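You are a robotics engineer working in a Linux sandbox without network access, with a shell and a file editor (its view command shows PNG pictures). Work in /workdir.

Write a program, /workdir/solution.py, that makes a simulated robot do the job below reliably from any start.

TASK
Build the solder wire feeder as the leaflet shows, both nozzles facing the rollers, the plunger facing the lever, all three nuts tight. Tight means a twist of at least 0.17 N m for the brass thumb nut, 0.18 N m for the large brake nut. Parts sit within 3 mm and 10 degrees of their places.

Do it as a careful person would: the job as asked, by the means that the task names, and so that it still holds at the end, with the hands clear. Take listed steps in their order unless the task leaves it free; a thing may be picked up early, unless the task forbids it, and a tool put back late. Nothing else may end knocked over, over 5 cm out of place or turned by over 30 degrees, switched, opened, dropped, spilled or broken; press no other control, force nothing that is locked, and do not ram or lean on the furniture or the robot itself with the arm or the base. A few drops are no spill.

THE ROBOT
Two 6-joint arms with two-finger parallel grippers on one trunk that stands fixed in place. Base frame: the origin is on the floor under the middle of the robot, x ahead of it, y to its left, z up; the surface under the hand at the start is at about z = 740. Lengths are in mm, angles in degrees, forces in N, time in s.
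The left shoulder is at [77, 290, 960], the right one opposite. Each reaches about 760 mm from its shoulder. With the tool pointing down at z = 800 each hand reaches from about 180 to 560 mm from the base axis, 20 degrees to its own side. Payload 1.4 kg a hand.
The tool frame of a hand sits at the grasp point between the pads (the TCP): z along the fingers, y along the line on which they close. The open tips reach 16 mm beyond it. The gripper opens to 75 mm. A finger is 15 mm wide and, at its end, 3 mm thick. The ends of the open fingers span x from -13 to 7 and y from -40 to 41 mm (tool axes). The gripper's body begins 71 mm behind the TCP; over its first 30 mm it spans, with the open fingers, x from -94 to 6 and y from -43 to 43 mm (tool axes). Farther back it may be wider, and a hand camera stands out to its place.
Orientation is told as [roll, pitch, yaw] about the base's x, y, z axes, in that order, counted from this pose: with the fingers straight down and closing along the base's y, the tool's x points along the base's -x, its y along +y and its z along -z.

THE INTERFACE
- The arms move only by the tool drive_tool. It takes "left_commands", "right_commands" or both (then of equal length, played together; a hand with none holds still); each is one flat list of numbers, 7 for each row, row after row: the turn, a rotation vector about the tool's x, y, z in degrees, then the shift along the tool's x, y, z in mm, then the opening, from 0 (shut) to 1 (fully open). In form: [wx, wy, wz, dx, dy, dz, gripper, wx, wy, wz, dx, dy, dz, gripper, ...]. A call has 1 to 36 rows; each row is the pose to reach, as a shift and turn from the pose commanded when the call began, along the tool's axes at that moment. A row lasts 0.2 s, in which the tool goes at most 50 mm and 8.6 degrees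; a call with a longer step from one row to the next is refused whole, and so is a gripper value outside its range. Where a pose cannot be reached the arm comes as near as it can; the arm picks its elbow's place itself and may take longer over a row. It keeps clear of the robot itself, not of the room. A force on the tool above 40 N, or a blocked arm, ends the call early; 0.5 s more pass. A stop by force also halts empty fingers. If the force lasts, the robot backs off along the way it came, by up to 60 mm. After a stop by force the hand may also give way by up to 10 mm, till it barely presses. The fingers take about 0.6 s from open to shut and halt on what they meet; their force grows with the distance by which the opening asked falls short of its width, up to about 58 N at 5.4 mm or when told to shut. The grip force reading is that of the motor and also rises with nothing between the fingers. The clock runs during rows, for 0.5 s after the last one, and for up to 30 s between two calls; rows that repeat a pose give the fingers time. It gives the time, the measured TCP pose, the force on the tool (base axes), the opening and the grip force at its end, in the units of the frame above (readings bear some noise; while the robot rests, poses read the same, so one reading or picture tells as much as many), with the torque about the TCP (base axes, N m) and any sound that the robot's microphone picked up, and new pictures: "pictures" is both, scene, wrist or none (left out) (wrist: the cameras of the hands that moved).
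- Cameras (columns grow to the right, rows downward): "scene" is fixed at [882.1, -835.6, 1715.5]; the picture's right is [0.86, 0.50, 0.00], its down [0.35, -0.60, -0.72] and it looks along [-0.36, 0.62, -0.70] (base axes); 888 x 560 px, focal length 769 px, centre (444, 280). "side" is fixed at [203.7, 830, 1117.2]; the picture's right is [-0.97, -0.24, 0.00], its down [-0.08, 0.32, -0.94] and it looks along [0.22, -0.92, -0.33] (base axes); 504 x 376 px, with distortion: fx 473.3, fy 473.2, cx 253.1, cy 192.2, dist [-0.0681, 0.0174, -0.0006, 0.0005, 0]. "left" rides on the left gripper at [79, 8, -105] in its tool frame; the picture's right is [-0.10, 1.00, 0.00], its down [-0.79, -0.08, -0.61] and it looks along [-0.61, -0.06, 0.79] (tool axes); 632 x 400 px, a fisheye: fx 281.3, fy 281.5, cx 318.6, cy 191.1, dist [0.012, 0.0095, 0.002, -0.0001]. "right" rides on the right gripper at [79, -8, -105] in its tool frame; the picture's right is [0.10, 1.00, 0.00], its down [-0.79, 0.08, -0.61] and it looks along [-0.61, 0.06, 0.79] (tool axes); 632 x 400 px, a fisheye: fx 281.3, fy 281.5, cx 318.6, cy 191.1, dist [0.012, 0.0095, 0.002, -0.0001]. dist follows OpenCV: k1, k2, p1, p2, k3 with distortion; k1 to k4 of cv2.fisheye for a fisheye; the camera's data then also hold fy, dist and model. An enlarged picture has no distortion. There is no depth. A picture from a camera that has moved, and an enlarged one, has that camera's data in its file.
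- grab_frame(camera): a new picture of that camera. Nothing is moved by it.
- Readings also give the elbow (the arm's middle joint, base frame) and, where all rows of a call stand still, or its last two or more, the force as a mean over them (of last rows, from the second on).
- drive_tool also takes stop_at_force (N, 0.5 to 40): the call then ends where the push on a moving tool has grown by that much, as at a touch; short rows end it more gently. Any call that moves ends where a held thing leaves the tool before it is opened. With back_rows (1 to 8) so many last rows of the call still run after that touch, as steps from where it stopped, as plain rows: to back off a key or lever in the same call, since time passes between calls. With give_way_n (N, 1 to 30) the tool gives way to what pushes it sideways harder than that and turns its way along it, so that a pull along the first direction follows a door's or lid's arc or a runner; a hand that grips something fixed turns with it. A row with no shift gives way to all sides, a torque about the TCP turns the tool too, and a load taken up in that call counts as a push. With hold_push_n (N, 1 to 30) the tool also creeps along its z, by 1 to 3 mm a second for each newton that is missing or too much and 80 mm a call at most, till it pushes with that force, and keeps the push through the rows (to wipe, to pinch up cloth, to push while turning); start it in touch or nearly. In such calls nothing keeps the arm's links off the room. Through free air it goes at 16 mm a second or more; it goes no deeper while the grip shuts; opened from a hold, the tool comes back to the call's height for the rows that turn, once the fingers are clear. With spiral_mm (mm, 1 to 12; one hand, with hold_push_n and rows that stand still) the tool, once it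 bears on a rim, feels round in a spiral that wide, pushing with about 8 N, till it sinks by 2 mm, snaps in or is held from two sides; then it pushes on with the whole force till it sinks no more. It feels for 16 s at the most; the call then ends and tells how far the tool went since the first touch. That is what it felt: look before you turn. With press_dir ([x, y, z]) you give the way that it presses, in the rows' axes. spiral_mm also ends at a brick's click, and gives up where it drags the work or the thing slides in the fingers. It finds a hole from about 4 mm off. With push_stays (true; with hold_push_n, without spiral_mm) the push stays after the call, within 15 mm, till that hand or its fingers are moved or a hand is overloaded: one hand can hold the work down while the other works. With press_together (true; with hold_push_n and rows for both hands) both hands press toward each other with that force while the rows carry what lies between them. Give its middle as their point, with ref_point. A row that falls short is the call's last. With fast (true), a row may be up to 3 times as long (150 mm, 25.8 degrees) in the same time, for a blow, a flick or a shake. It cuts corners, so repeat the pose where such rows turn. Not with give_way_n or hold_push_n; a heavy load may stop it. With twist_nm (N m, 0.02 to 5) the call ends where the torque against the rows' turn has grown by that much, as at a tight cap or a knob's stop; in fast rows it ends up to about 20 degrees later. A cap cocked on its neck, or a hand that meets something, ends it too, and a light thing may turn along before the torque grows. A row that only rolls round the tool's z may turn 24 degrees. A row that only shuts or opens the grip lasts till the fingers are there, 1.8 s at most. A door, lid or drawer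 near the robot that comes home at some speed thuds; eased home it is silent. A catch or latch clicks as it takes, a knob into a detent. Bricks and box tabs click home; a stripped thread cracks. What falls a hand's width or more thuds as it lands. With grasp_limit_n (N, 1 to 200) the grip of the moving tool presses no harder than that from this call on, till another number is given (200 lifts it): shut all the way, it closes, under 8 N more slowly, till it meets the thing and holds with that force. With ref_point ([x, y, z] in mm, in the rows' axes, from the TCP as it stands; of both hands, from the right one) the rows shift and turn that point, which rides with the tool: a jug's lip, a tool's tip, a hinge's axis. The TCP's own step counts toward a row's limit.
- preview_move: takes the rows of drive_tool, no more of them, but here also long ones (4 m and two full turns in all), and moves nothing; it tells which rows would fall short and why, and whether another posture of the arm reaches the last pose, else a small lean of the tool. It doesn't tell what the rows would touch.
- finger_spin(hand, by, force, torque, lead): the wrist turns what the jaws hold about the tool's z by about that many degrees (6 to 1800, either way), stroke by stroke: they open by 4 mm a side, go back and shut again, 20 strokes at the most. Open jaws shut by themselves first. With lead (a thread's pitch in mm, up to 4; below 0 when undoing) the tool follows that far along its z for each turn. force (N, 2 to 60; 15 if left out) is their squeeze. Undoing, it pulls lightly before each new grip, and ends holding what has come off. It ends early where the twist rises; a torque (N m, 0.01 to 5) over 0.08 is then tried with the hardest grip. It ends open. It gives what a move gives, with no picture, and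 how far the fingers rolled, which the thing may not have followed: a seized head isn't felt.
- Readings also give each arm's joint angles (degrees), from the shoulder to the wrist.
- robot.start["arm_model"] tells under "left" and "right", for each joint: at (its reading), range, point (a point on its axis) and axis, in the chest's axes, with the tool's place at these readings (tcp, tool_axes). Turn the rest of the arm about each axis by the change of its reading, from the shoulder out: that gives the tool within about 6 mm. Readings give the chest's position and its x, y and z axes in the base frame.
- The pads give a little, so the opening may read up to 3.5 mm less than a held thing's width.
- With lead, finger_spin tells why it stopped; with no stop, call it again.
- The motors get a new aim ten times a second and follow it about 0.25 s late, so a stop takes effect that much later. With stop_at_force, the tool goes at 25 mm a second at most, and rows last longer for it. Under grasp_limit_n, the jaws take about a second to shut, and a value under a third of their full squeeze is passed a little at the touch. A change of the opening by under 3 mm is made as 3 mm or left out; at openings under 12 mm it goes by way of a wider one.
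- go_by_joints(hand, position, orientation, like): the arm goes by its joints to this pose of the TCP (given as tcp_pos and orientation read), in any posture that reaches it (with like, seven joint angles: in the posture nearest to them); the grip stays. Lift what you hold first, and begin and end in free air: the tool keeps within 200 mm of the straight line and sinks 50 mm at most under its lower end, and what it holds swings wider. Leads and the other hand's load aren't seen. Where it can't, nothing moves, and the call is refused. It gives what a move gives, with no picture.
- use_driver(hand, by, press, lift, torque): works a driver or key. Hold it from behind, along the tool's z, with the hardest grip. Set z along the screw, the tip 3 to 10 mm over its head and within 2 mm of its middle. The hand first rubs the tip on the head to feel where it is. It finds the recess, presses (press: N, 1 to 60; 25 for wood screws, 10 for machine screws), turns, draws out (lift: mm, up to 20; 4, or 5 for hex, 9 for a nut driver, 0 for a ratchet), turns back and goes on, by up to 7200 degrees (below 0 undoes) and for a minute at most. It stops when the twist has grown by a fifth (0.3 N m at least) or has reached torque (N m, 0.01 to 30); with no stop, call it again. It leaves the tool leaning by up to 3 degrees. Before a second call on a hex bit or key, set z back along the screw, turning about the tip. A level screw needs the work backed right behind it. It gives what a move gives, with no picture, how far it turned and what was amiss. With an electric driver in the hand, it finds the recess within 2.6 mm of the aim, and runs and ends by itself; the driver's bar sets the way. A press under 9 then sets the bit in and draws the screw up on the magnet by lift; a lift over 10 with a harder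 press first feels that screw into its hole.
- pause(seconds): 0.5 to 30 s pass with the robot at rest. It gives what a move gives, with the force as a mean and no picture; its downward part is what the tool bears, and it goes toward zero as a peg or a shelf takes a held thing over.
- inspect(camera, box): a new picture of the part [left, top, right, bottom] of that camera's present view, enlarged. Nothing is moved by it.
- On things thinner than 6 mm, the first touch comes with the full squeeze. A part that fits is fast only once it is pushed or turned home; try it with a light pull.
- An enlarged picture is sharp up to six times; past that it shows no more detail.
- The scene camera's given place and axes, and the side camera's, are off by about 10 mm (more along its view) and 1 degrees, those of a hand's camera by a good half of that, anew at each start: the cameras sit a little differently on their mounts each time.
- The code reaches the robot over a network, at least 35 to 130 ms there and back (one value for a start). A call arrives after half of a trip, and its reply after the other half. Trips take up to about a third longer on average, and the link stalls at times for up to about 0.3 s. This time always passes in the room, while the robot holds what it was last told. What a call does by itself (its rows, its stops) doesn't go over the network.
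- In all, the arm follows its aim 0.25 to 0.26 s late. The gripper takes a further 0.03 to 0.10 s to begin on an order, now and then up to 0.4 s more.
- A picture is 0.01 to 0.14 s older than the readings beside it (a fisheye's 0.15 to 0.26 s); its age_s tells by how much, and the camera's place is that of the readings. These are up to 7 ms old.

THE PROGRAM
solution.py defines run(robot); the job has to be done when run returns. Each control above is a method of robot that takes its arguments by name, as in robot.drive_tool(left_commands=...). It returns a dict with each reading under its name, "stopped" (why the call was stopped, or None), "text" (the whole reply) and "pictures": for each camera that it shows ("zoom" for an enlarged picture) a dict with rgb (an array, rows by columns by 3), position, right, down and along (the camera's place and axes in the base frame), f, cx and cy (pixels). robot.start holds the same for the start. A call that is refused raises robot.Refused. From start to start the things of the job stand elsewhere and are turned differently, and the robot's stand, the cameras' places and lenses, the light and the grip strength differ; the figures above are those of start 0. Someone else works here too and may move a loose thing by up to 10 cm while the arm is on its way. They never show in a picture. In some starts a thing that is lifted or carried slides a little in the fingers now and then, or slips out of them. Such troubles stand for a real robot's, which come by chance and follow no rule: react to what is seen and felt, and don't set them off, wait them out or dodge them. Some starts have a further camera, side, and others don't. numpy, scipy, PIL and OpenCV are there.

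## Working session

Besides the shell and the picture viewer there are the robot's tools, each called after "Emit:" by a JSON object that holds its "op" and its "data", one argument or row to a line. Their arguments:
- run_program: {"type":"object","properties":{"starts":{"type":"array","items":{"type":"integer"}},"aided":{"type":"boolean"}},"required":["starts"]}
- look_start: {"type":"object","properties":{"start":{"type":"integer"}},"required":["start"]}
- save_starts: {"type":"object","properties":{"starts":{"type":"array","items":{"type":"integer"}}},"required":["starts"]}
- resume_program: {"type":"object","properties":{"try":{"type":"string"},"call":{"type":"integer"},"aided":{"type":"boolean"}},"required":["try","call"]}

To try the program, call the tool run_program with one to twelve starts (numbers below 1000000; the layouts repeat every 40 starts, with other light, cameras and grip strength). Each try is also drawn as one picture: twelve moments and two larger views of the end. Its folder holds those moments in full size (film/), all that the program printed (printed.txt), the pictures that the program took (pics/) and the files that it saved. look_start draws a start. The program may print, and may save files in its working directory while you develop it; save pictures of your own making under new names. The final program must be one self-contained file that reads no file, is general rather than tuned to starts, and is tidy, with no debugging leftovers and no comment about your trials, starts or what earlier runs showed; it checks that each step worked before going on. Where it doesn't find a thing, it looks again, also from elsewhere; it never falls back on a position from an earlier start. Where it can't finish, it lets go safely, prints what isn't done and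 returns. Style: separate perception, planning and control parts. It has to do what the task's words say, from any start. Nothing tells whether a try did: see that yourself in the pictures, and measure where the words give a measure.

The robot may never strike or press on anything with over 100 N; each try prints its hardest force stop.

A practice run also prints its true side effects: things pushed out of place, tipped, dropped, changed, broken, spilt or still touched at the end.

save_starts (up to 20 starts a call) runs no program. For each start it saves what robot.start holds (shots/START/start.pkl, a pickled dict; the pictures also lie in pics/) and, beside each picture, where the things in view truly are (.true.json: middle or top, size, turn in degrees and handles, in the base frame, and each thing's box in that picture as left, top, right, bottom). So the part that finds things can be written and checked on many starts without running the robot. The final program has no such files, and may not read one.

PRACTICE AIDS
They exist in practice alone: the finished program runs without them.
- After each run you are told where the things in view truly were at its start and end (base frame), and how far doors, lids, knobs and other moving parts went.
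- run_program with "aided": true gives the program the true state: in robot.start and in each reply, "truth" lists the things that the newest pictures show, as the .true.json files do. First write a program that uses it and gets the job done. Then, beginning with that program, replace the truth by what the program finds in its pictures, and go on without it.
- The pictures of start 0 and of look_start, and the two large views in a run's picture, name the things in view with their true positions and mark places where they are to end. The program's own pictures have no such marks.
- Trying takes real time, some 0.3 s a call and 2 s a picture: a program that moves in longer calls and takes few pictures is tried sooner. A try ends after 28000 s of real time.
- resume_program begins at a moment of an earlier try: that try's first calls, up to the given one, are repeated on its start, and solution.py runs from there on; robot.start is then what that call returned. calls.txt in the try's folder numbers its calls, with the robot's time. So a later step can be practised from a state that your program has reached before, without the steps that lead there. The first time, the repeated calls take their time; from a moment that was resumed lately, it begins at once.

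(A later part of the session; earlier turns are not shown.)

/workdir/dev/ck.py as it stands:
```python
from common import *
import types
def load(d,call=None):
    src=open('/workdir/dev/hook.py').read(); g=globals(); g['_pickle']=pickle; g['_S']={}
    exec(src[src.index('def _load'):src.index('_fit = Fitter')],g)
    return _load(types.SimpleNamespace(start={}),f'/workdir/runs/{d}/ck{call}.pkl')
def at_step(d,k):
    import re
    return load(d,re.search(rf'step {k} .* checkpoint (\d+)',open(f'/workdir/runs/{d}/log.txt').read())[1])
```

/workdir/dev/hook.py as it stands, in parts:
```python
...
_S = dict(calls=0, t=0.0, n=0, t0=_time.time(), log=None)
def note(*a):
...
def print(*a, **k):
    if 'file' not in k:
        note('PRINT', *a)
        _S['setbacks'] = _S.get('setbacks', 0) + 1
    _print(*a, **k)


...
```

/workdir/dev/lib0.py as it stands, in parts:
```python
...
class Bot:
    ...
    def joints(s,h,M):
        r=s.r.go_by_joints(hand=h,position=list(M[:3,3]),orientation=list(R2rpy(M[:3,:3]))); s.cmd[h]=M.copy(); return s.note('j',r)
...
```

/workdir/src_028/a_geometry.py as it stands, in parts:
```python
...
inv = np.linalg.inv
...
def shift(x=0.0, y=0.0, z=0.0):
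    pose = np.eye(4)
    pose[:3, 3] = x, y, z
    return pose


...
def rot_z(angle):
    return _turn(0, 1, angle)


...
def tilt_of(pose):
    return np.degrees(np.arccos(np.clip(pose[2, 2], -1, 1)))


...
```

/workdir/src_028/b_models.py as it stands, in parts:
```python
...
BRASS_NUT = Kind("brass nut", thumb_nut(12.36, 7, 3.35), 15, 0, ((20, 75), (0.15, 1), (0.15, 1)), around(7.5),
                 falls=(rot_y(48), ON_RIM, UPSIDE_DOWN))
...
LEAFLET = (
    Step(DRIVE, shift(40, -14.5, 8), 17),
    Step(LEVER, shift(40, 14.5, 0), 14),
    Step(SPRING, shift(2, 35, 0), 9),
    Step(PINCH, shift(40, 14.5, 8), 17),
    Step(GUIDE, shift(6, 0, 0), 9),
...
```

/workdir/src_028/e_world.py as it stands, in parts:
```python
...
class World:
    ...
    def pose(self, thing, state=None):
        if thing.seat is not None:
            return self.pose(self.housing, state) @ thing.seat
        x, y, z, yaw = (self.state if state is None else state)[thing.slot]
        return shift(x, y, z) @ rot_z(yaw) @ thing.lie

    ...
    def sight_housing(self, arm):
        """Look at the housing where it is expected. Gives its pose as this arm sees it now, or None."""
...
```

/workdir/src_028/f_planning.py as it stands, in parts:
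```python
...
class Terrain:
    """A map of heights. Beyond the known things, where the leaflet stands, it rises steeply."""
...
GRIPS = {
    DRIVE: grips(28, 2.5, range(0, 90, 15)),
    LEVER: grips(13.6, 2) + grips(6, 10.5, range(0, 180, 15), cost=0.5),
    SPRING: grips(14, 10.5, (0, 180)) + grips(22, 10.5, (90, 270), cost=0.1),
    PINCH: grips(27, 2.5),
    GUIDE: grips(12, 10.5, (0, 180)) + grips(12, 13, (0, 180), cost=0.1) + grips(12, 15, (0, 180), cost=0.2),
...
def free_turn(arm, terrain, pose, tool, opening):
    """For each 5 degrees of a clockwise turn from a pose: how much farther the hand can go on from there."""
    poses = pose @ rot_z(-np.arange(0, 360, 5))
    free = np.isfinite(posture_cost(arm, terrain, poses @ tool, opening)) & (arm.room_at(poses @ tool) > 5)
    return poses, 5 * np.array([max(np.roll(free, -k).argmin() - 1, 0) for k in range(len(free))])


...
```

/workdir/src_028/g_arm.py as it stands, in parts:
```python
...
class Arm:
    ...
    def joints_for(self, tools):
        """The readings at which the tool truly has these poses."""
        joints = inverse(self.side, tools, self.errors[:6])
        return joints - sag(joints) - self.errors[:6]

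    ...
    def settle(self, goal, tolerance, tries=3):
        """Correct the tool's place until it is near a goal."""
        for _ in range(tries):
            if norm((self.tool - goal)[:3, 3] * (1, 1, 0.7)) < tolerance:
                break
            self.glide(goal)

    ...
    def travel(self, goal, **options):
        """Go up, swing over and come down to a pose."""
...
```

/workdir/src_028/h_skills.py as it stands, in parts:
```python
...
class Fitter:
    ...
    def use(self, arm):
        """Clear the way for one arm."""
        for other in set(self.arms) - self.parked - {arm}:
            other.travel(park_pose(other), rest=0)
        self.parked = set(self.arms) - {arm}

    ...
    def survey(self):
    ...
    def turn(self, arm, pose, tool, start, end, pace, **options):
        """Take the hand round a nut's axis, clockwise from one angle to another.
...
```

Emit:
{"op": "run_program", "data": {
  "starts": [236,237,239,240,244,245,246,249,251,252,262,263]
}}

```text
start 236: the program ran to its end; ended at 1400 s after 808 calls; force stops 0; side effects: none; picture: runs/029_start236/film.png
truly, at the start (base frame, mm): feeder housing middle [416.0, -97.0, 787.0], turned -67.0 degrees; drive roller middle [369.0, -356.0, 751.0], turned -80.0 degrees; pinch lever middle [490.0, -371.0, 756.0], turned -80.0 degrees; pinch roller middle [379.0, -415.0, 751.0], turned -80.0 degrees; spring block middle [506.0, -485.0, 754.0], turned -80.0 degrees; wire guide middle [432.0, -350.0, 755.0], turned 10.0 degrees; wire guide middle [444.0, -419.0, 755.0], turned 10.0 degrees; spacer sleeve middle [389.0, -474.0, 757.0], turned -80.0 degrees; spacer sleeve middle [397.0, -518.0, 757.0], turned -80.0 degrees; amber roller cover middle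 [576.0, -50.0, 754.0], turned -101.0 degrees; brake disc middle [484.0, 251.0, 748.0], turned -110.0 degrees; small solder spool middle [601.0, 282.0, 760.0], turned -110.0 degrees; pressure collar middle [460.0, 185.0, 749.0], turned -110.0 degrees; brass thumb nut middle [573.0, 203.0, 751.0], turned 70.0 degrees; brass thumb nut middle [553.0, 147.0, 751.0], turned 70.0 degrees; large brake nut middle [507.0, 317.0, 751.0], turned 70.0 degrees
truly, at the end (base frame, mm): feeder housing middle [417.0, -96.0, 787.0], turned -67.0 degrees; drive roller middle [419.0, -138.0, 789.0], turned -67.0 degrees; pinch lever middle [445.0, -127.0, 786.0], turned -67.0 degrees; pinch roller middle [445.0, -127.0, 789.0], turned -37.0 degrees; spring block middle [447.0, -85.0, 784.0], turned -67.0 degrees; wire guide middle [444.0, -160.0, 785.0], turned 113.0 degrees; wire guide middle [421.0, -106.0, 785.0], turned -68.0 degrees; spacer sleeve middle [391.0, -81.0, 787.0], turned -16.0 degrees; spacer sleeve middle [475.0, -186.0, 787.0], turned -37.0 degrees; amber roller cover middle [432.0, -133.0, 803.0], turned -67.0 degrees; brake disc middle [401.0, -7.0, 778.0], turned -146.0 degrees; small solder spool middle [402.0, -7.0, 799.0], turned -157.0 degrees; pressure collar middle [401.0, -7.0, 820.0], turned -136.0 degrees; brass thumb nut middle [475.0, -187.0, 813.0], turned 15.0 degrees; brass thumb nut middle [391.0, -81.0, 813.0], turned 15.0 degrees; large brake nut middle [401.0, -7.0, 832.0], turned -2.0 degrees
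The feeder is built and its three nuts are tight.

start 237: the program ran to its end; ended at 1426 s after 779 calls; force stops 0; side effects: none; picture: runs/029_start237/film.png
truly, at the start (base frame, mm): feeder housing middle [339.0, -87.0, 787.0], turned -157.0 degrees; drive roller middle [378.0, -357.0, 751.0], turned -63.0 degrees; pinch lever middle [497.0, -335.0, 756.0], turned -63.0 degrees; pinch roller middle [406.0, -411.0, 751.0], turned -63.0 degrees; spring block middle [548.0, -439.0, 754.0], turned -63.0 degrees; wire guide middle [437.0, -333.0, 755.0], turned 27.0 degrees; wire guide middle [469.0, -395.0, 755.0], turned 27.0 degrees; spacer sleeve middle [433.0, -464.0, 757.0], turned -63.0 degrees; spacer sleeve middle [454.0, -504.0, 757.0], turned -63.0 degrees; amber roller cover middle [540.0, -56.0, 754.0], turned -80.0 degrees; brake disc middle [374.0, 227.0, 748.0], turned -61.0 degrees; small solder spool middle [428.0, 335.0, 760.0], turned -61.0 degrees; pressure collar middle [408.0, 166.0, 749.0], turned -61.0 degrees; brass thumb nut middle [469.0, 263.0, 751.0], turned 119.0 degrees; brass thumb nut middle [498.0, 210.0, 751.0], turned 119.0 degrees; large brake nut middle [340.0, 288.0, 751.0], turned 119.0 degrees
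truly, at the end (base frame, mm): feeder housing middle [339.0, -87.0, 787.0], turned -158.0 degrees; drive roller middle [296.0, -89.0, 789.0], turned 23.0 degrees; pinch lever middle [307.0, -116.0, 786.0], turned -158.0 degrees; pinch roller middle [307.0, -116.0, 789.0], turned 111.0 degrees; spring block middle [349.0, -117.0, 784.0], turned -157.0 degrees; wire guide middle [275.0, -114.0, 785.0], turned 23.0 degrees; wire guide middle [329.0, -91.0, 785.0], turned -158.0 degrees; spacer sleeve middle [353.0, -61.0, 787.0], turned -1.0 degrees; spacer sleeve middle [247.0, -144.0, 787.0], turned 2.0 degrees; amber roller cover middle [300.0, -102.0, 803.0], turned 23.0 degrees; brake disc middle [428.0, -71.0, 778.0], turned -98.0 degrees; small solder spool middle [429.0, -72.0, 799.0], turned -121.0 degrees; pressure collar middle [428.0, -72.0, 820.0], turned -91.0 degrees; brass thumb nut middle [354.0, -61.0, 813.0], turned 41.0 degrees; brass thumb nut middle [248.0, -144.0, 813.0], turned 30.0 degrees; large brake nut middle [428.0, -72.0, 832.0], turned 47.0 degrees
Setback: the spring block does not lie as expected.
Setback: the pinch roller is not where it was.
The feeder is built and its three nuts are tight.

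start 239: the program ran to its end; ended at 1320 s after 711 calls; force stops 0; side effects: none; picture: runs/029_start239/film.png
truly, at the start (base frame, mm): feeder housing middle [414.0, -94.0, 787.0], turned 1.0 degrees; drive roller middle [483.0, -312.0, 751.0], turned -92.0 degrees; pinch lever middle [598.0, -350.0, 756.0], turned -92.0 degrees; pinch roller middle [481.0, -372.0, 751.0], turned -92.0 degrees; spring block middle [592.0, -465.0, 754.0], turned -92.0 degrees; wire guide middle [546.0, -319.0, 755.0], turned -2.0 degrees; wire guide middle [544.0, -389.0, 755.0], turned -2.0 degrees; spacer sleeve middle [480.0, -432.0, 757.0], turned -92.0 degrees; spacer sleeve middle [478.0, -477.0, 757.0], turned -92.0 degrees; amber roller cover middle [606.0, -46.0, 754.0], turned -80.0 degrees; brake disc middle [372.0, 239.0, 748.0], turned -80.0 degrees; small solder spool middle [458.0, 324.0, 760.0], turned -80.0 degrees; pressure collar middle [385.0, 170.0, 749.0], turned -80.0 degrees; brass thumb nut middle [473.0, 243.0, 751.0], turned 100.0 degrees; brass thumb nut middle [484.0, 184.0, 751.0], turned 100.0 degrees; large brake nut middle [359.0, 308.0, 751.0], turned 100.0 degrees
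truly, at the end (base frame, mm): feeder housing middle [415.0, -95.0, 787.0], turned 2.0 degrees; drive roller middle [455.0, -108.0, 789.0], turned -88.0 degrees; pinch lever middle [454.0, -79.0, 786.0], turned 2.0 degrees; pinch roller middle [454.0, -79.0, 789.0], turned -9.0 degrees; spring block middle [416.0, -62.0, 784.0], turned 1.0 degrees; wire guide middle [426.0, -94.0, 785.0], turned 2.0 degrees; wire guide middle [484.0, -92.0, 785.0], turned -178.0 degrees; spacer sleeve middle [391.0, -113.0, 787.0], turned -40.0 degrees; spacer sleeve middle [520.0, -73.0, 787.0], turned -54.0 degrees; amber roller cover middle [456.0, -94.0, 803.0], turned 2.0 degrees; brake disc middle [327.0, -78.0, 778.0], turned -120.0 degrees; small solder spool middle [327.0, -77.0, 799.0], turned -138.0 degrees; pressure collar middle [327.0, -78.0, 820.0], turned -119.0 degrees; brass thumb nut middle [520.0, -73.0, 813.0], turned 40.0 degrees; brass thumb nut middle [391.0, -113.0, 813.0], turned 31.0 degrees; large brake nut middle [326.0, -77.0, 832.0], turned 18.0 degrees
Setback: the fingers have lost the brass nut.
The feeder is built and its three nuts are tight.

start 240: the program ran to its end; ended at 1133 s after 651 calls; force stops 0; side effects: none; picture: runs/029_start240/film.png
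truly, at the start (base frame, mm): feeder housing middle [373.0, -12.0, 787.0], turned 158.0 degrees; drive roller middle [333.0, -257.0, 751.0], turned -82.0 degrees; pinch lever middle [452.0, -276.0, 756.0], turned -82.0 degrees; pinch roller middle [341.0, -316.0, 751.0], turned -82.0 degrees; spring block middle [465.0, -390.0, 754.0], turned -82.0 degrees; wire guide middle [396.0, -253.0, 755.0], turned 8.0 degrees; wire guide middle [405.0, -323.0, 755.0], turned 8.0 degrees; spacer sleeve middle [349.0, -376.0, 757.0], turned -82.0 degrees; spacer sleeve middle [355.0, -420.0, 757.0], turned -82.0 degrees; amber roller cover middle [564.0, -52.0, 754.0], turned -94.0 degrees; brake disc middle [450.0, 274.0, 748.0], turned -81.0 degrees; small solder spool middle [539.0, 357.0, 760.0], turned -81.0 degrees; pressure collar middle [461.0, 205.0, 749.0], turned -81.0 degrees; brass thumb nut middle [552.0, 275.0, 751.0], turned 99.0 degrees; brass thumb nut middle [561.0, 215.0, 751.0], turned 99.0 degrees; large brake nut middle [440.0, 343.0, 751.0], turned 99.0 degrees
truly, at the end (base frame, mm): feeder housing middle [372.0, -12.0, 787.0], turned 158.0 degrees; drive roller middle [341.0, 16.0, 789.0], turned -22.0 degrees; pinch lever middle [330.0, -11.0, 786.0], turned -22.0 degrees; pinch roller middle [329.0, -12.0, 789.0], turned -14.0 degrees; spring block middle [358.0, -41.0, 784.0], turned 158.0 degrees; wire guide middle [362.0, -8.0, 785.0], turned 158.0 degrees; wire guide middle [308.0, 13.0, 785.0], turned -22.0 degrees; spacer sleeve middle [402.0, -5.0, 787.0], turned -24.0 degrees; spacer sleeve middle [267.0, 11.0, 787.0], turned -3.0 degrees; amber roller cover middle [335.0, 2.0, 803.0], turned 158.0 degrees; brake disc middle [447.0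, -64.0, 778.0], turned -113.0 degrees; small solder spool middle [447.0, -63.0, 799.0], turned -132.0 degrees; pressure collar middle [446.0, -63.0, 820.0], turned -111.0 degrees; brass thumb nut middle [267.0, 11.0, 813.0], turned 18.0 degrees; brass thumb nut middle [401.0, -4.0, 813.0], turned 41.0 degrees; large brake nut middle [446.0, -64.0, 832.0], turned 21.0 degrees
The feeder is built and its three nuts are tight.

start 244: the program ran to its end; ended at 1189 s after 725 calls; force stops 0; side effects: none; picture: runs/029_start244/film.png
truly, at the start (base frame, mm): feeder housing middle [430.0, 104.0, 787.0], turned -85.0 degrees; drive roller middle [459.0, -162.0, 751.0], turned -105.0 degrees; pinch lever middle [561.0, -227.0, 756.0], turned -105.0 degrees; pinch roller middle [443.0, -220.0, 751.0], turned -105.0 degrees; spring block middle [528.0, -337.0, 754.0], turned -105.0 degrees; wire guide middle [518.0, -184.0, 755.0], turned -15.0 degrees; wire guide middle [500.0, -251.0, 755.0], turned -15.0 degrees; spacer sleeve middle [427.0, -278.0, 757.0], turned -105.0 degrees; spacer sleeve middle [415.0, -321.0, 757.0], turned -105.0 degrees; amber roller cover middle [543.0, 98.0, 754.0], turned -87.0 degrees; brake disc middle [332.0, 398.0, 748.0], turned -82.0 degrees; small solder spool middle [421.0, 480.0, 760.0], turned -82.0 degrees; pressure collar middle [341.0, 329.0, 749.0], turned -82.0 degrees; brass thumb nut middle [433.0, 397.0, 751.0], turned 98.0 degrees; brass thumb nut middle [441.0, 338.0, 751.0], turned 98.0 degrees; large brake nut middle [322.0, 468.0, 751.0], turned 98.0 degrees
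truly, at the end (base frame, mm): feeder housing middle [431.0, 104.0, 787.0], turned -85.0 degrees; drive roller middle [420.0, 63.0, 789.0], turned -85.0 degrees; pinch lever middle [448.0, 65.0, 786.0], turned -85.0 degrees; pinch roller middle [448.0, 64.0, 789.0], turned -101.0 degrees; spring block middle [463.0, 104.0, 784.0], turned -85.0 degrees; wire guide middle [432.0, 93.0, 785.0], turned -85.0 degrees; wire guide middle [436.0, 35.0, 785.0], turned 95.0 degrees; spacer sleeve middle [457.0, 0.0, 787.0], turned -69.0 degrees; spacer sleeve middle [411.0, 127.0, 787.0], turned -60.0 degrees; amber roller cover middle [434.0, 63.0, 803.0], turned -85.0 degrees; brake disc middle [443.0, 193.0, 778.0], turned -120.0 degrees; small solder spool middle [443.0, 193.0, 799.0], turned -119.0 degrees; pressure collar middle [443.0, 193.0, 820.0], turned -109.0 degrees; brass thumb nut middle [411.0, 126.0, 813.0], turned 21.0 degrees; brass thumb nut middle [457.0, 0.0, 813.0], turned 22.0 degrees; large brake nut middle [443.0, 193.0, 832.0], turned 25.0 degrees
The feeder is built and its three nuts are tight.

start 245: the program ran to its end; ended at 1262 s after 721 calls; force stops 0; side effects: none; picture: runs/029_start245/film.png
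truly, at the start (base frame, mm): feeder housing middle [389.0, -88.0, 787.0], turned -92.0 degrees; drive roller middle [323.0, -342.0, 751.0], turned -85.0 degrees; pinch lever middle [442.0, -366.0, 756.0], turned -85.0 degrees; pinch roller middle [328.0, -402.0, 751.0], turned -85.0 degrees; spring block middle [450.0, -481.0, 754.0], turned -85.0 degrees; wire guide middle [386.0, -341.0, 755.0], turned 5.0 degrees; wire guide middle [393.0, -411.0, 755.0], turned 5.0 degrees; spacer sleeve middle [334.0, -461.0, 757.0], turned -85.0 degrees; spacer sleeve middle [338.0, -506.0, 757.0], turned -85.0 degrees; amber roller cover middle [544.0, -147.0, 754.0], turned -92.0 degrees; brake disc middle [347.0, 269.0, 748.0], turned -92.0 degrees; small solder spool middle [449.0, 334.0, 760.0], turned -92.0 degrees; pressure collar middle [345.0, 199.0, 749.0], turned -92.0 degrees; brass thumb nut middle [446.0, 251.0, 751.0], turned 88.0 degrees; brass thumb nut middle [444.0, 191.0, 751.0], turned 88.0 degrees; large brake nut middle [349.0, 339.0, 751.0], turned 88.0 degrees
truly, at the end (base frame, mm): feeder housing middle [389.0, -88.0, 787.0], turned -92.0 degrees; drive roller middle [373.0, -127.0, 789.0], turned -92.0 degrees; pinch lever middle [402.0, -128.0, 786.0], turned -93.0 degrees; pinch roller middle [403.0, -128.0, 789.0], turned -46.0 degrees; spring block middle [421.0, -92.0, 784.0], turned -93.0 degrees; wire guide middle [389.0, -99.0, 785.0], turned -92.0 degrees; wire guide middle [387.0, -157.0, 785.0], turned 88.0 degrees; spacer sleeve middle [403.0, -195.0, 787.0], turned -34.0 degrees; spacer sleeve middle [373.0, -63.0, 787.0], turned -6.0 degrees; amber roller cover middle [387.0, -130.0, 803.0], turned -93.0 degrees; brake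 disc middle [413.0, -1.0, 778.0], turned -123.0 degrees; small solder spool middle [413.0, 0.0, 799.0], turned -143.0 degrees; pressure collar middle [413.0, -1.0, 820.0], turned -115.0 degrees; brass thumb nut middle [372.0, -63.0, 813.0], turned 17.0 degrees; brass thumb nut middle [403.0, -195.0, 813.0], turned 26.0 degrees; large brake nut middle [413.0, -1.0, 832.0], turned 7.0 degrees
Setback: the spring block does not sit right.
Setback: the spring block does not lie as expected.
The feeder is built and its three nuts are tight.

start 246: the program ran to its end; ended at 1181 s after 692 calls; force stops 0; side effects: none; picture: runs/029_start246/film.png
truly, at the start (base frame, mm): feeder housing middle [338.0, 5.0, 787.0], turned 17.0 degrees; drive roller middle [490.0, -255.0, 751.0], turned -91.0 degrees; pinch lever middle [605.0, -292.0, 756.0], turned -91.0 degrees; pinch roller middle [488.0, -315.0, 751.0], turned -91.0 degrees; spring block middle [600.0, -407.0, 754.0], turned -91.0 degrees; wire guide middle [552.0, -261.0, 755.0], turned -1.0 degrees; wire guide middle [551.0, -331.0, 755.0], turned -1.0 degrees; spacer sleeve middle [487.0, -375.0, 757.0], turned -91.0 degrees; spacer sleeve middle [486.0, -420.0, 757.0], turned -91.0 degrees; amber roller cover middle [594.0, -102.0, 754.0], turned -109.0 degrees; brake disc middle [454.0, 244.0, 748.0], turned -79.0 degrees; small solder spool middle [539.0, 330.0, 760.0], turned -79.0 degrees; pressure collar middle [467.0, 175.0, 749.0], turned -79.0 degrees; brass thumb nut middle [555.0, 248.0, 751.0], turned 101.0 degrees; brass thumb nut middle [566.0, 190.0, 751.0], turned 101.0 degrees; large brake nut middle [440.0, 313.0, 751.0], turned 101.0 degrees
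truly, at the end (base frame, mm): feeder housing middle [338.0, 5.0, 787.0], turned 17.0 degrees; drive roller middle [380.0, 3.0, 789.0], turned -73.0 degrees; pinch lever middle [372.0, 30.0, 786.0], turned 17.0 degrees; pinch roller middle [372.0, 30.0, 789.0], turned -4.0 degrees; spring block middle [330.0, 36.0, 784.0], turned 17.0 degrees; wire guide middle [403.0, 25.0, 785.0], turned -162.0 degrees; wire guide middle [348.0, 8.0, 785.0], turned 18.0 degrees; spacer sleeve middle [320.0, -19.0, 787.0], turned -32.0 degrees; spacer sleeve middle [434.0, 53.0, 787.0], turned -25.0 degrees; amber roller cover middle [377.0, 17.0, 803.0], turned -163.0 degrees; brake disc middle [248.0, -2.0, 778.0], turned -131.0 degrees; small solder spool middle [249.0, -2.0, 799.0], turned -139.0 degrees; pressure collar middle [248.0, -2.0, 820.0], turned -117.0 degrees; brass thumb nut middle [434.0, 53.0, 813.0], turned 50.0 degrees; brass thumb nut middle [320.0, -19.0, 813.0], turned 30.0 degrees; large brake nut middle [248.0, -2.0, 832.0], turned 16.0 degrees
The feeder is built and its three nuts are tight.

start 249: the program ran to its end; ended at 1151 s after 665 calls; force stops 0; side effects: none; picture: runs/029_start249/film.png
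truly, at the start (base frame, mm): feeder housing middle [320.0, -23.0, 787.0], turned -44.0 degrees; drive roller middle [501.0, -241.0, 751.0], turned -104.0 degrees; pinch lever middle [605.0, -303.0, 756.0], turned -104.0 degrees; pinch roller middle [486.0, -299.0, 751.0], turned -104.0 degrees; spring block middle [575.0, -414.0, 754.0], turned -104.0 degrees; wire guide middle [561.0, -261.0, 755.0], turned -14.0 degrees; wire guide middle [544.0, -329.0, 755.0], turned -14.0 degrees; spacer sleeve middle [472.0, -358.0, 757.0], turned -104.0 degrees; spacer sleeve middle [461.0, -401.0, 757.0], turned -104.0 degrees; amber roller cover middle [556.0, -98.0, 754.0], turned -90.0 degrees; brake disc middle [486.0, 274.0, 748.0], turned -67.0 degrees; small solder spool middle [551.0, 376.0, 760.0], turned -67.0 degrees; pressure collar middle [513.0, 210.0, 749.0], turned -67.0 degrees; brass thumb nut middle [584.0, 300.0, 751.0], turned 113.0 degrees; brass thumb nut middle [607.0, 245.0, 751.0], turned 113.0 degrees; large brake nut middle [458.0, 339.0, 751.0], turned 113.0 degrees
truly, at the end (base frame, mm): feeder housing middle [322.0, -19.0, 787.0], turned -46.0 degrees; drive roller middle [339.0, -58.0, 789.0], turned -46.0 degrees; pinch lever middle [360.0, -38.0, 786.0], turned -46.0 degrees; pinch roller middle [360.0, -39.0, 789.0], turned -69.0 degrees; spring block middle [347.0, 2.0, 784.0], turned -46.0 degrees; wire guide middle [369.0, -69.0, 785.0], turned 134.0 degrees; wire guide middle [330.0, -27.0, 785.0], turned -46.0 degrees; spacer sleeve middle [408.0, -83.0, 787.0], turned -59.0 degrees; spacer sleeve middle [292.0, -15.0, 787.0], turned -38.0 degrees; amber roller cover middle [351.0, -49.0, 803.0], turned 134.0 degrees;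 brake disc middle [275.0, 59.0, 778.0], turned -113.0 degrees; small solder spool middle [276.0, 57.0, 799.0], turned -123.0 degrees; pressure collar middle [276.0, 58.0, 820.0], turned -105.0 degrees; brass thumb nut middle [408.0, -83.0, 813.0], turned 36.0 degrees; brass thumb nut middle [292.0, -14.0, 813.0], turned 26.0 degrees; large brake nut middle [275.0, 58.0, 832.0], turned 34.0 degrees
Setback: the spring block is not where it was.
The feeder is built and its three nuts are tight.

start 251: the program ran to its end; ended at 1176 s after 670 calls; force stops 0; side effects: none; picture: runs/029_start251/film.png
truly, at the start (base frame, mm): feeder housing middle [381.0, 26.0, 787.0], turned -38.0 degrees; drive roller middle [463.0, -210.0, 751.0], turned -109.0 degrees; pinch lever middle [561.0, -281.0, 756.0], turned -109.0 degrees; pinch roller middle [443.0, -267.0, 751.0], turned -109.0 degrees; spring block middle [521.0, -389.0, 754.0], turned -109.0 degrees; wire guide middle [521.0, -235.0, 755.0], turned -19.0 degrees; wire guide middle [498.0, -301.0, 755.0], turned -19.0 degrees; spacer sleeve middle [424.0, -323.0, 757.0], turned -109.0 degrees; spacer sleeve middle [409.0, -366.0, 757.0], turned -109.0 degrees; amber roller cover middle [593.0, 141.0, 754.0], turned -122.0 degrees; brake disc middle [432.0, 371.0, 748.0], turned -86.0 degrees; small solder spool middle [527.0, 446.0, 760.0], turned -86.0 degrees; pressure collar middle [437.0, 301.0, 749.0], turned -86.0 degrees; brass thumb nut middle [532.0, 363.0, 751.0], turned 94.0 degrees; brass thumb nut middle [537.0, 303.0, 751.0], turned 94.0 degrees; large brake nut middle [427.0, 441.0, 751.0], turned 94.0 degrees
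truly, at the end (base frame, mm): feeder housing middle [381.0, 26.0, 787.0], turned -38.0 degrees; drive roller middle [403.0, -10.0, 789.0], turned -38.0 degrees; pinch lever middle [421.0, 13.0, 786.0], turned -38.0 degrees; pinch roller middle [421.0, 14.0, 789.0], turned -69.0 degrees; spring block middle [403.0, 51.0, 784.0], turned -38.0 degrees; wire guide middle [435.0, -16.0, 785.0], turned 142.0 degrees; wire guide middle [390.0, 20.0, 785.0], turned -38.0 degrees; spacer sleeve middle [351.0, 27.0, 787.0], turned -70.0 degrees; spacer sleeve middle [475.0, -26.0, 787.0], turned -68.0 degrees; amber roller cover middle [414.0, 1.0, 803.0], turned 142.0 degrees; brake disc middle [324.0, 97.0, 778.0], turned -125.0 degrees; small solder spool middle [323.0, 97.0, 799.0], turned -134.0 degrees; pressure collar middle [324.0, 96.0, 820.0], turned -115.0 degrees; brass thumb nut middle [351.0, 27.0, 813.0], turned 17.0 degrees; brass thumb nut middle [475.0, -25.0, 813.0], turned 26.0 degrees; large brake nut middle [324.0, 97.0, 832.0], turned 11.0 degrees
The feeder is built and its three nuts are tight.

start 252: the program ran to its end; ended at 1198 s after 701 calls; force stops 0; side effects: none; picture: runs/029_start252/film.png
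truly, at the start (base frame, mm): feeder housing middle [373.0, -50.0, 787.0], turned 177.0 degrees; drive roller middle [372.0, -246.0, 751.0], turned -109.0 degrees; pinch lever middle [470.0, -316.0, 756.0], turned -109.0 degrees; pinch roller middle [352.0, -303.0, 751.0], turned -109.0 degrees; spring block middle [430.0, -424.0, 754.0], turned -109.0 degrees; wire guide middle [430.0, -271.0, 755.0], turned -19.0 degrees; wire guide middle [407.0, -337.0, 755.0], turned -19.0 degrees; spacer sleeve middle [333.0, -359.0, 757.0], turned -109.0 degrees; spacer sleeve middle [318.0, -402.0, 757.0], turned -109.0 degrees; amber roller cover middle [556.0, 74.0, 754.0], turned -84.0 degrees; brake disc middle [315.0, 212.0, 748.0], turned -88.0 degrees; small solder spool middle [413.0, 283.0, 760.0], turned -88.0 degrees; pressure collar middle [317.0, 142.0, 749.0], turned -88.0 degrees; brass thumb nut middle [416.0, 200.0, 751.0], turned 92.0 degrees; brass thumb nut middle [418.0, 140.0, 751.0], turned 92.0 degrees; large brake nut middle [313.0, 282.0, 751.0], turned 92.0 degrees
truly, at the end (base frame, mm): feeder housing middle [373.0, -50.0, 787.0], turned 177.0 degrees; drive roller middle [334.0, -33.0, 789.0], turned -93.0 degrees; pinch lever middle [332.0, -62.0, 786.0], turned -3.0 degrees; pinch roller middle [332.0, -62.0, 789.0], turned -31.0 degrees; spring block middle [369.0, -82.0, 784.0], turned 177.0 degrees; wire guide middle [304.0, -46.0, 785.0], turned -3.0 degrees; wire guide middle [362.0, -49.0, 785.0], turned 177.0 degrees; spacer sleeve middle [398.0, -33.0, 787.0], turned -52.0 degrees; spacer sleeve middle [267.0, -63.0, 787.0], turned -32.0 degrees; amber roller cover middle [333.0, -48.0, 803.0], turned -3.0 degrees; brake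 disc middle [460.0, -75.0, 778.0], turned -101.0 degrees; small solder spool middle [460.0, -75.0, 799.0], turned -131.0 degrees; pressure collar middle [459.0, -74.0, 820.0], turned -121.0 degrees; brass thumb nut middle [266.0, -62.0, 813.0], turned 20.0 degrees; brass thumb nut middle [398.0, -33.0, 813.0], turned 40.0 degrees; large brake nut middle [460.0, -75.0, 832.0], turned 41.0 degrees
The feeder is built and its three nuts are tight.

start 262: the program ran to its end; ended at 1384 s after 737 calls; force stops 0; side effects: none; picture: runs/029_start262/film.png
truly, at the start (base frame, mm): feeder housing middle [433.0, 69.0, 787.0], turned -172.0 degrees; drive roller middle [384.0, -182.0, 751.0], turned -77.0 degrees; pinch lever middle [505.0, -190.0, 756.0], turned -77.0 degrees; pinch roller middle [397.0, -240.0, 751.0], turned -77.0 degrees; spring block middle [528.0, -303.0, 754.0], turned -77.0 degrees; wire guide middle [446.0, -173.0, 755.0], turned 13.0 degrees; wire guide middle [462.0, -241.0, 755.0], turned 13.0 degrees; spacer sleeve middle [411.0, -299.0, 757.0], turned -77.0 degrees; spacer sleeve middle [421.0, -343.0, 757.0], turned -77.0 degrees; amber roller cover middle [656.0, -76.0, 754.0], turned -73.0 degrees; brake disc middle [477.0, 354.0, 748.0], turned -68.0 degrees; small solder spool middle [544.0, 454.0, 760.0], turned -68.0 degrees; pressure collar middle [503.0, 289.0, 749.0], turned -68.0 degrees; brass thumb nut middle [575.0, 377.0, 751.0], turned 112.0 degrees; brass thumb nut middle [597.0, 321.0, 751.0], turned 112.0 degrees; large brake nut middle [451.0, 419.0, 751.0], turned 112.0 degrees
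truly, at the end (base frame, mm): feeder housing middle [434.0, 71.0, 787.0], turned -171.0 degrees; drive roller middle [393.0, 79.0, 789.0], turned -81.0 degrees; pinch lever middle [397.0, 50.0, 786.0], turned 9.0 degrees; pinch roller middle [398.0, 50.0, 789.0], turned 3.0 degrees; spring block middle [437.0, 39.0, 784.0], turned -171.0 degrees; wire guide middle [366.0, 60.0, 785.0], turned 9.0 degrees; wire guide middle [423.0, 69.0, 785.0], turned -171.0 degrees; spacer sleeve middle [455.0, 92.0, 787.0], turned -36.0 degrees; spacer sleeve middle [332.0, 37.0, 787.0], turned -18.0 degrees; amber roller cover middle [394.0, 65.0, 803.0], turned -171.0 degrees; brake disc middle [524.0, 66.0, 778.0], turned -119.0 degrees; small solder spool middle [525.0, 65.0, 799.0], turned -109.0 degrees; pressure collar middle [524.0, 65.0, 820.0], turned -89.0 degrees; brass thumb nut middle [332.0, 37.0, 813.0], turned 30.0 degrees; brass thumb nut middle [455.0, 93.0, 813.0], turned 49.0 degrees; large brake nut middle [524.0, 65.0, 832.0], turned 43.0 degrees
The feeder is built and its three nuts are tight.

start 263: the program ran to its end; ended at 1377 s after 729 calls; force stops 0; side effects: none; picture: runs/029_start263/film.png
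truly, at the start (base frame, mm): feeder housing middle [441.0, -126.0, 787.0], turned 51.0 degrees; drive roller middle [445.0, -366.0, 751.0], turned -87.0 degrees; pinch lever middle [563.0, -395.0, 756.0], turned -87.0 degrees; pinch roller middle [448.0, -426.0, 751.0], turned -87.0 degrees; spring block middle [566.0, -510.0, 754.0], turned -87.0 degrees; wire guide middle [508.0, -368.0, 755.0], turned 3.0 degrees; wire guide middle [512.0, -437.0, 755.0], turned 3.0 degrees; spacer sleeve middle [451.0, -486.0, 757.0], turned -87.0 degrees; spacer sleeve middle [454.0, -531.0, 757.0], turned -87.0 degrees; amber roller cover middle [638.0, -103.0, 754.0], turned -85.0 degrees; brake disc middle [543.0, 231.0, 748.0], turned -112.0 degrees; small solder spool middle [661.0, 257.0, 760.0], turned -112.0 degrees; pressure collar middle [516.0, 167.0, 749.0], turned -112.0 degrees; brass thumb nut middle [630.0, 180.0, 751.0], turned 68.0 degrees; brass thumb nut middle [607.0, 124.0, 751.0], turned 68.0 degrees; large brake nut middle [569.0, 296.0, 751.0], turned 68.0 degrees
truly, at the end (base frame, mm): feeder housing middle [439.0, -125.0, 787.0], turned 52.0 degrees; drive roller middle [475.0, -102.0, 789.0], turned -38.0 degrees; pinch lever middle [452.0, -85.0, 786.0], turned -128.0 degrees; pinch roller middle [452.0, -85.0, 789.0], turned -104.0 degrees; spring block middle [415.0, -104.0, 784.0], turned 52.0 degrees; wire guide middle [446.0, -116.0, 785.0], turned 52.0 degrees; wire guide middle [481.0, -71.0, 785.0], turned -127.0 degrees; spacer sleeve middle [489.0, -30.0, 787.0], turned -29.0 degrees; spacer sleeve middle [439.0, -155.0, 787.0], turned -19.0 degrees; amber roller cover middle [464.0, -93.0, 803.0], turned -127.0 degrees; brake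 disc middle [370.0, -182.0, 778.0], turned -163.0 degrees; small solder spool middle [370.0, -183.0, 799.0], turned -170.0 degrees; pressure collar middle [369.0, -183.0, 820.0], turned -152.0 degrees; brass thumb nut middle [439.0, -155.0, 813.0], turned 1.0 degrees; brass thumb nut middle [490.0, -30.0, 813.0], turned 17.0 degrees; large brake nut middle [370.0, -182.0, 832.0], turned -19.0 degrees
Setback: the cover does not lie as expected.
The feeder is built and its three nuts are tight.
```

```bash
cd /workdir; for s in 239 245; do echo == $s; c=$(grep PRINT runs/029_start$s/log.txt | head -1 | sed 's/^\[\([0-9]*\).*/\1/'); dev/L 029 $s $((c-22)) $((c+22)) 150 | grep -v "stops so far" | grep -v "sight_housing" | cut -c1-150 | head -34; done
```

```text
== 239
[451] fit#207 sight_seated BRASS_NUT s=0.95 n=221
[451] seated [-0.32 0.31 5.87 0.06 0.03 0. ] eye [ 10.29 129.47 88.39]
[451] stroke right 150 20.00
[463] turned 148.97 6.00 False [-0.09 0.17 0.06] 23.70 [-4.01 6.1 -5. ]
[469] turned 148.04 5.59 False [-0.01 -0.19 -0.01] 0.00 [-3.36 0.98 2.92]
[469] PRINT Setback: the fingers have lost the brass nut.
[471] stroke right 135 20.00
[478] turned 133.55 5.59 False [ 0.02 -0.06 0.08] 24.00 [-2.7 5.54 0.76]
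[482] turned 134.38 5.22 False [0.04 0.07 0.08] 23.60 [-2.34 5.25 -2.33]
[486] turned 133.00 4.84 False [0.01 0.08 0.05] 24.00 [-2.45 5.14 -0.43]
[490] turned 133.33 4.47 False [-0.06 0.14 0.06] 23.70 [-4.13 6.25 -2.06]
== 245
[118] fit#74 sight_held SPRING s=0.95 n=216
[118] grasp [ 0.07 1.07 0.38 -1.31 -0.03 -0.04]
[121] fit#76 sight_held SPRING s=0.92 n=211
[121] seat [ 0.35 0.22 29.28 0.08 0.01 0.3 ] slide [-1.65 -0.07 -0.21 0.03 1.32 -0.01]
[124] fit#78 sight_held SPRING s=0.96 n=218
[124] seat [-1.35 1.98 9.83 0.39 0.33 -0.51] slide [-1.68 -0.06 -0.17 0.03 1.32 -0.02]
[126] plunge [ 1.42 -2.3 -1.97 -0.27 -0.19 0.12] [-2.2 -2. 11.1]
[129] fit#80 sight_held SPRING s=0.97 n=219
[129] seat [-0. 0.31 11.88 0.02 -0.06 -0.02] slide [-1.64 -0.05 -0.25 0.03 1.32 -0.03]
[130] plunge [-0.07 0.35 -5.25 0.09 -0.01 -0.08] [ 0. -0.9 1.6]
[132] fit#82 sight_held SPRING s=0.92 n=210
[132] seat [-0.4 0.45 3.73 0.21 0.06 -0.01] slide [-1.71 -0.05 -0.12 0.02 1.3 -0.03]
[132] CONTACT spring block 0.60 -5.27
[133] down [ 0.03 0.25 -0.96 0.04 -0.05 -0.08] [-3.4 -3.1 4.2]
[135] fit#84 sight_held SPRING s=0.73 n=164
[135] seat [-0.42 0.46 -0.74 0.19 -0. 0.03] slide [-1.91 0.03 0.1 0.02 1.24 -0.07]
[135] BOTTOM spring block 0.62 -0.74
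[135] INSERTED spring block 2
[140] fit#86 sight_seated SPRING s=0.82 n=260
[140] seated [ -0.28 -0.11 -0.48 0.04 0.12 179.98] eye [ 7.29 -96.44 140.74]
[140] PRINT Setback: the spring block does not sit right.
[142] leg right w14 tilt0 tip[ 0. 0. 10.] final=True cost3.37 to[430. -86. 774.] q[ 35. 49. 77. 56. 90. -56.]->[ 24. 39. 94. 48. 90. 113.]
[144] fit#87 sight SPRING s=0.83 n=255
[144] PRINT Setback: the spring block does not lie as expected.
[146] leg right w22 tilt0 tip[ 0. 0. 10.] final=True cost2.18 to[430. -86. 774.] q[27. 52. 70. 59. 90. 26.]->[27. 52. 70. 59. 90. 26.]
[148] fit#88 sight SPRING s=0.89 n=277
[151] reached [ 1.61 -0.99 -1.48 0.23 0.41 -0.01]
[152] fit#89 sight SPRING s=0.82 n=257
[152] fit#90 sight SPRING s=0.81 n=255
[152] fit#91 sight SPRING s=0.82 n=258
[152] seen [ 1.42 -0.62 -1.98 0.22 0.41 -0.41]
[154] closed [ 0.22 -0.06 -0.72 0.02 0.03 -0.03] 21.00 [2. 1.1 0.1]
[156] fit#92 sight_held SPRING s=0.91 n=230
[156] grasp [ 0.02 -0.31 0.56 -0.37 0.3 -0.13]
```

```bash
cd /workdir/dev; cat > a15.py <<'E'
from ck import *
import re
for d,k in (('029_start239',10),('026_start182',14),('024_start87',10),('025_start141',14),('029_start236',9)):
    f=at_step(d,k); w=f.world; step=LEAFLET[k]
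    thing=next(p for p in w.parts if p.kind is step.kind and not p.done); thing.seat=step.seat
    ter=Terrain(w,thing); seat=w.pose(w.housing)@step.seat
    print(d,seat[:2,3].round())
    for arm in w.arms:
      for g in GRIPS[step.kind]:
        poses,spans=free_turn(arm,ter,seat,g.tool,g.width+12)
        if spans.max()>60:
            P=poses[spans.argmax()]@rot_z(-np.linspace(0,spans.max(),7))@g.tool
            q=arm.joints_for(P); print('  ',arm.name,round(180-tilt_of(g.tool)),spans.max(),'elbow',q[:,2].round(),'q5',q[[0,-1],4].round())
E
python3 a15.py; cd ..; cat runs/02[479]_*/log.txt | grep -B1 "faces back" | grep -A1 -E "sight_seated" | grep -E "fit#|faces" | paste - - | awk '{print $6, $NF}' | sort -k1,1 -k2,2n | awk '{a[$1]=a[$1]" "int($2)} END{for(k in a) print k, a[k]}' | cut -c1-600
```

```text
029_start239 [531. -70.]
   left 38 90 elbow [39. 55. 63. 65. 63. 56. 40.] q5 [121.  64.]
   left 46 95 elbow [62. 74. 80. 80. 75. 64. 40.] q5 [124.  52.]
   right 20 135 elbow [43. 54. 60. 62. 60. 53. 42.] q5 [ 68. 106.]
   right 30 150 elbow [43. 67. 79. 83. 79. 69. 46.] q5 [ 57. 116.]
   right 38 155 elbow [46. 77. 91. 96. 91. 75. 41.] q5 [ 49. 125.]
   right 46 70 elbow [ 48.  69.  83.  93. 100. 104. 106.] q5 [41. 81.]
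026_start182 [535.  67.]
   left 20 110 elbow [40. 49. 53. 55. 53. 49. 40.] q5 [108.  74.]
   left 30 140 elbow [42. 64. 74. 77. 74. 63. 42.] q5 [120.  62.]
   left 38 150 elbow [40. 72. 87. 91. 86. 72. 39.] q5 [129.  53.]
   left 46 150 elbow [ 44.  81.  97. 102.  97.  80.  42.] q5 [137.  45.]
   right 38 80 elbow [40. 54. 61. 63. 61. 55. 43.] q5 [ 62. 113.]
   right 46 100 elbow [44. 66. 75. 79. 76. 67. 48.] q5 [ 50. 125.]
024_start87 [588. 100.]
   left 30 100 elbow [41. 56. 63. 65. 63. 57. 44.] q5 [114.  66.]
   left 38 120 elbow [42. 66. 77. 81. 78. 68. 47.] q5 [124.  55.]
   left 46 110 elbow [73. 87. 93. 93. 87. 74. 48.] q5 [125.  45.]
025_start141 [551.  22.]
   left 30 95 elbow [39. 53. 59. 62. 60. 54. 43.] q5 [113.  66.]
   left 38 115 elbow [42. 64. 75. 78. 76. 67. 47.] q5 [123.  56.]
   left 46 125 elbow [43. 74. 87. 91. 88. 76. 50.] q5 [133.  46.]
   right 38 95 elbow [45. 60. 68. 70. 67. 59. 41.] q5 [ 61. 121.]
   right 46 110 elbow [44. 69. 81. 84. 81. 71. 49.] q5 [ 50. 130.]
029_start236 [386. -82.]
   left 10 220 elbow [47. 47. 47. 47. 47. 47. 47.] q5 [98. 79.]
   left 20 185 elbow [44. 60. 70. 73. 70. 61. 44.] q5 [109.  69.]
   left 30 175 elbow [45. 72. 86. 91. 87. 73. 46.] q5 [119.  59.]
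   left 38 165 elbow [ 50.  82.  98. 103.  98.  83.  52.] q5 [127.  51.]
   left 46 165 elbow [ 48.  88. 107. 113. 108.  89.  51.] q5 [135.  43.]
   right 10 235 elbow [108.  89.  70.  61.  68.  86. 106.] q5 [98. 79.]
   right 0 230 elbow [101.  92.  83.  80.  83.  92. 101.] q5 [89. 89.]
   right 10 220 elbow [95. 95. 95. 95. 95. 95. 95.] q5 [79. 98.]
   right 20 210 elbow [ 91. 100. 107. 109. 107. 100.  91.] q5 [ 69. 108.]
   right 30 195 elbow [ 88. 105. 117. 122. 119. 107.  90.] q5 [ 60. 118.]
   right 38 185 elbow [ 87. 109. 126. 132. 127. 113.  91.] q5 [ 52. 126.]
   right 46 175 elbow [ 87. 115. 134. 141. 136. 119.  92.] q5 [ 44. 134.]
SPRING  -73 -72 -70 -68 -67 -66 -63 -63 -61 -60 -58 -53 -49 -42 -41 -11 -10 -10 -10 -9 -8 -5 -4 -3 -3 -1 -1 0 3 3 4 8 8 8 9 13 20
GUIDE  -114 -106 -105 -100 -100 -99 -99 -98 -97 -97 -96 -96 -95 -94 -94 -93 -92 -92 -91 -91 -91 -91 -91 -90 -90 -88 -88 -87 -87 -87 -87 -87 -87 -87 -87 -86 -84 -84 -84 -84 -83 -83 -83 -81 -80 -79 -79 -77 -76 -76 -76 -76 -76 -75 -74 -74 -74 -73 -72 -71 -70 -68 -67 -67 -67 -65 -65 -65 -64 -63 -57 -44
```

```bash
cd /workdir; cat > dev/x6.py <<'E'
def experiment(robot):
    f = Fitter(robot)
    f.survey()
    w = f.world; arm = f.arms[1]; step = LEAFLET[10]; f.use(arm)
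    ter = Terrain(w); seat = shift(z=25) @ w.pose(w.housing) @ step.seat
    for g in GRIPS[BRASS_NUT][3:5]:
        poses, spans = free_turn(arm, ter, seat, g.tool, 37)
        pose, span = poses[spans.argmax()], spans.max()
        arm.travel(pose @ g.tool, jaws=37)
        arm.settle(pose @ g.tool, 1.5, 4)
        for a, b in ((0, span), (span, 0), (0, span), (span, 20), (20, span - 20), (span - 20, 20)):
            f.turn(arm, pose, g.tool, a, b, 21, free=False)
            goal = pose @ rot_z(-b) @ g.tool
            s0 = w.state.copy(), w.covariance.copy()
            h = w.sight_housing(arm); cam = arm.camera
            w.state[:], w.covariance = s0
            h = None if h is None else (arm.camera @ inv(cam) @ h @ step.seat - w.pose(w.housing) @ step.seat)[:3, 3]
            note('END', 180 - tilt_of(g.tool), a, b, 'off', (arm.tool - goal)[:3, 3], 'dq', arm.joints - arm.joints_for(goal), 'q', arm.joints.round(), 'true q', np.array(_S['last'][arm.name + '_joint angles']).round(1)[2], 'seen', h)
E
dev/build.sh dev/x6.py
```

```text
built 2119 lines
```

Emit:
{"op": "run_program", "data": {
  "starts": [239]
}}

```text
start 239: the program ran to its end; ended at 201 s after 93 calls; force stops 0; side effects: none; picture: runs/030_start239/film.png
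truly, at the start (base frame, mm): feeder housing middle [414.0, -94.0, 787.0], turned 1.0 degrees; drive roller middle [483.0, -312.0, 751.0], turned -92.0 degrees; pinch lever middle [598.0, -350.0, 756.0], turned -92.0 degrees; pinch roller middle [481.0, -372.0, 751.0], turned -92.0 degrees; spring block middle [592.0, -465.0, 754.0], turned -92.0 degrees; wire guide middle [546.0, -319.0, 755.0], turned -2.0 degrees; wire guide middle [544.0, -389.0, 755.0], turned -2.0 degrees; spacer sleeve middle [480.0, -432.0, 757.0], turned -92.0 degrees; spacer sleeve middle [478.0, -477.0, 757.0], turned -92.0 degrees; amber roller cover middle [606.0, -46.0, 754.0], turned -80.0 degrees; brake disc middle [372.0, 239.0, 748.0], turned -80.0 degrees; small solder spool middle [458.0, 324.0, 760.0], turned -80.0 degrees; pressure collar middle [385.0, 170.0, 749.0], turned -80.0 degrees; brass thumb nut middle [473.0, 243.0, 751.0], turned 100.0 degrees; brass thumb nut middle [484.0, 184.0, 751.0], turned 100.0 degrees; large brake nut middle [359.0, 308.0, 751.0], turned 100.0 degrees
truly, at the end (base frame, mm): feeder housing middle [414.0, -94.0, 787.0], turned 1.0 degrees; drive roller middle [483.0, -312.0, 751.0], turned -92.0 degrees; pinch lever middle [598.0, -350.0, 756.0], turned -92.0 degrees; pinch roller middle [481.0, -372.0, 751.0], turned -92.0 degrees; spring block middle [592.0, -465.0, 754.0], turned -92.0 degrees; wire guide middle [546.0, -319.0, 755.0], turned -2.0 degrees; wire guide middle [544.0, -389.0, 755.0], turned -2.0 degrees; spacer sleeve middle [480.0, -432.0, 757.0], turned -92.0 degrees; spacer sleeve middle [478.0, -477.0, 757.0], turned -92.0 degrees; amber roller cover middle [606.0, -46.0, 754.0], turned -80.0 degrees; brake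 disc middle [372.0, 239.0, 748.0], turned -80.0 degrees; small solder spool middle [458.0, 324.0, 760.0], turned -80.0 degrees; pressure collar middle [385.0, 170.0, 749.0], turned -80.0 degrees; brass thumb nut middle [473.0, 243.0, 751.0], turned 100.0 degrees; brass thumb nut middle [484.0, 184.0, 751.0], turned 100.0 degrees; large brake nut middle [359.0, 308.0, 751.0], turned 100.0 degrees
```

```bash
cd /workdir; grep "END " runs/030_start239/log.txt | sed 's/  */ /g' | cut -c15-200
```

```text
 END 20.00 0 120 off [0.78 1.23 1.87] dq [ 0.26 -0.77 1.16 -1.11 0.14 -0.28] q [ 27. 59. 45. 68. 104. 59.] true q 0.00 seen [ 0.75 -0.26 -0.23]
 END 20.00 120 0 off [-0.04 0.55 1.88] dq [-0.18 -0.86 1.32 -0.87 -0.39 -0.26] q [ 22. 60. 43. 70. 69. -62.] true q 0.00 seen [ 1.56 0.04 -0.27]
 END 20.00 0 120 off [0.09 1.65 1.17] dq [ 0.34 -0.93 1.62 -1.36 0.16 -0.1 ] q [ 27. 59. 45. 68. 104. 59.] true q 0.00 seen [ 0.68 -0.09 -0.19]
 END 20.00 120 20 off [-0.01 1.23 1.34] dq [-0.03 -0.39 0.5 -0.44 -0.11 -0.06] q [ 23. 55. 52. 60. 73. -41.] true q 0.00 seen [ 1.25 0.12 -0.39]
 END 20.00 20 100 off [0.51 0.43 1.77] dq [ 0.16 -0.26 0.17 -0.21 0.02 -0.24] q [ 26. 55. 53. 59. 100. 38.] true q 0.00 seen [ 0.99 -0.63 -0.48]
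 END 20.00 100 20 off [0.58 1.2 1.8 ] dq [-0.17 -0.32 0.3 -0.36 -0.49 -0.2 ] q [ 23. 55. 52. 60. 73. -41.] true q 0.00 seen [ 1.11 -0.18 -0.36]
 END 30.00 0 145 off [-0.68 0.57 0.21] dq [ 0.17 -0.79 1.48 -1.03 -0.16 -0.16] q [ 30. 60. 44. 73. 116. 78.] true q 0.00 seen [ 0.94 -0.45 -0.34]
 END 30.00 145 0 off [-0.94 0.2 -0.15] dq [-0.21 -0.68 1.45 -0.92 -0.47 -0.08] q [ 19. 59. 47. 70. 57. -75.] true q 0.00 seen [ 1.72 0.2 -0.09]
 END 30.00 0 145 off [-0.38 0.15 0.66] dq [ 0.09 -0.47 0.76 -0.51 -0.23 -0.37] q [ 30. 61. 43. 73. 116. 77.] true q 0.00 seen [ 0.63 0.08 -0.42]
 END 30.00 145 20 off [-0.49 -0.18 0.18] dq [-0.25 -0.46 0.93 -0.75 -0.4 0.15] q [ 20. 49. 65. 50. 62. -52.] true q 0.00 seen [ 1.37 -0.1 -0.59]
 END 30.00 20 125 off [-0.27 0.9 -0.24] dq [ 0.2 -0.37 0.82 -0.82 -0.09 -0.21] q [ 29. 50. 63. 52. 112. 55.] true q 0.00 seen [ 0.88 0.16 -0.59]
 END 30.00 125 20 off [-0.01 0.32 -0.09] dq [-0.3 -0.18 0.5 -0.48 -0.71 -0.22] q [ 19. 49. 65. 51. 62. -52.] true q 0.00 seen [ 1.46 -0.21 -0.32]
```

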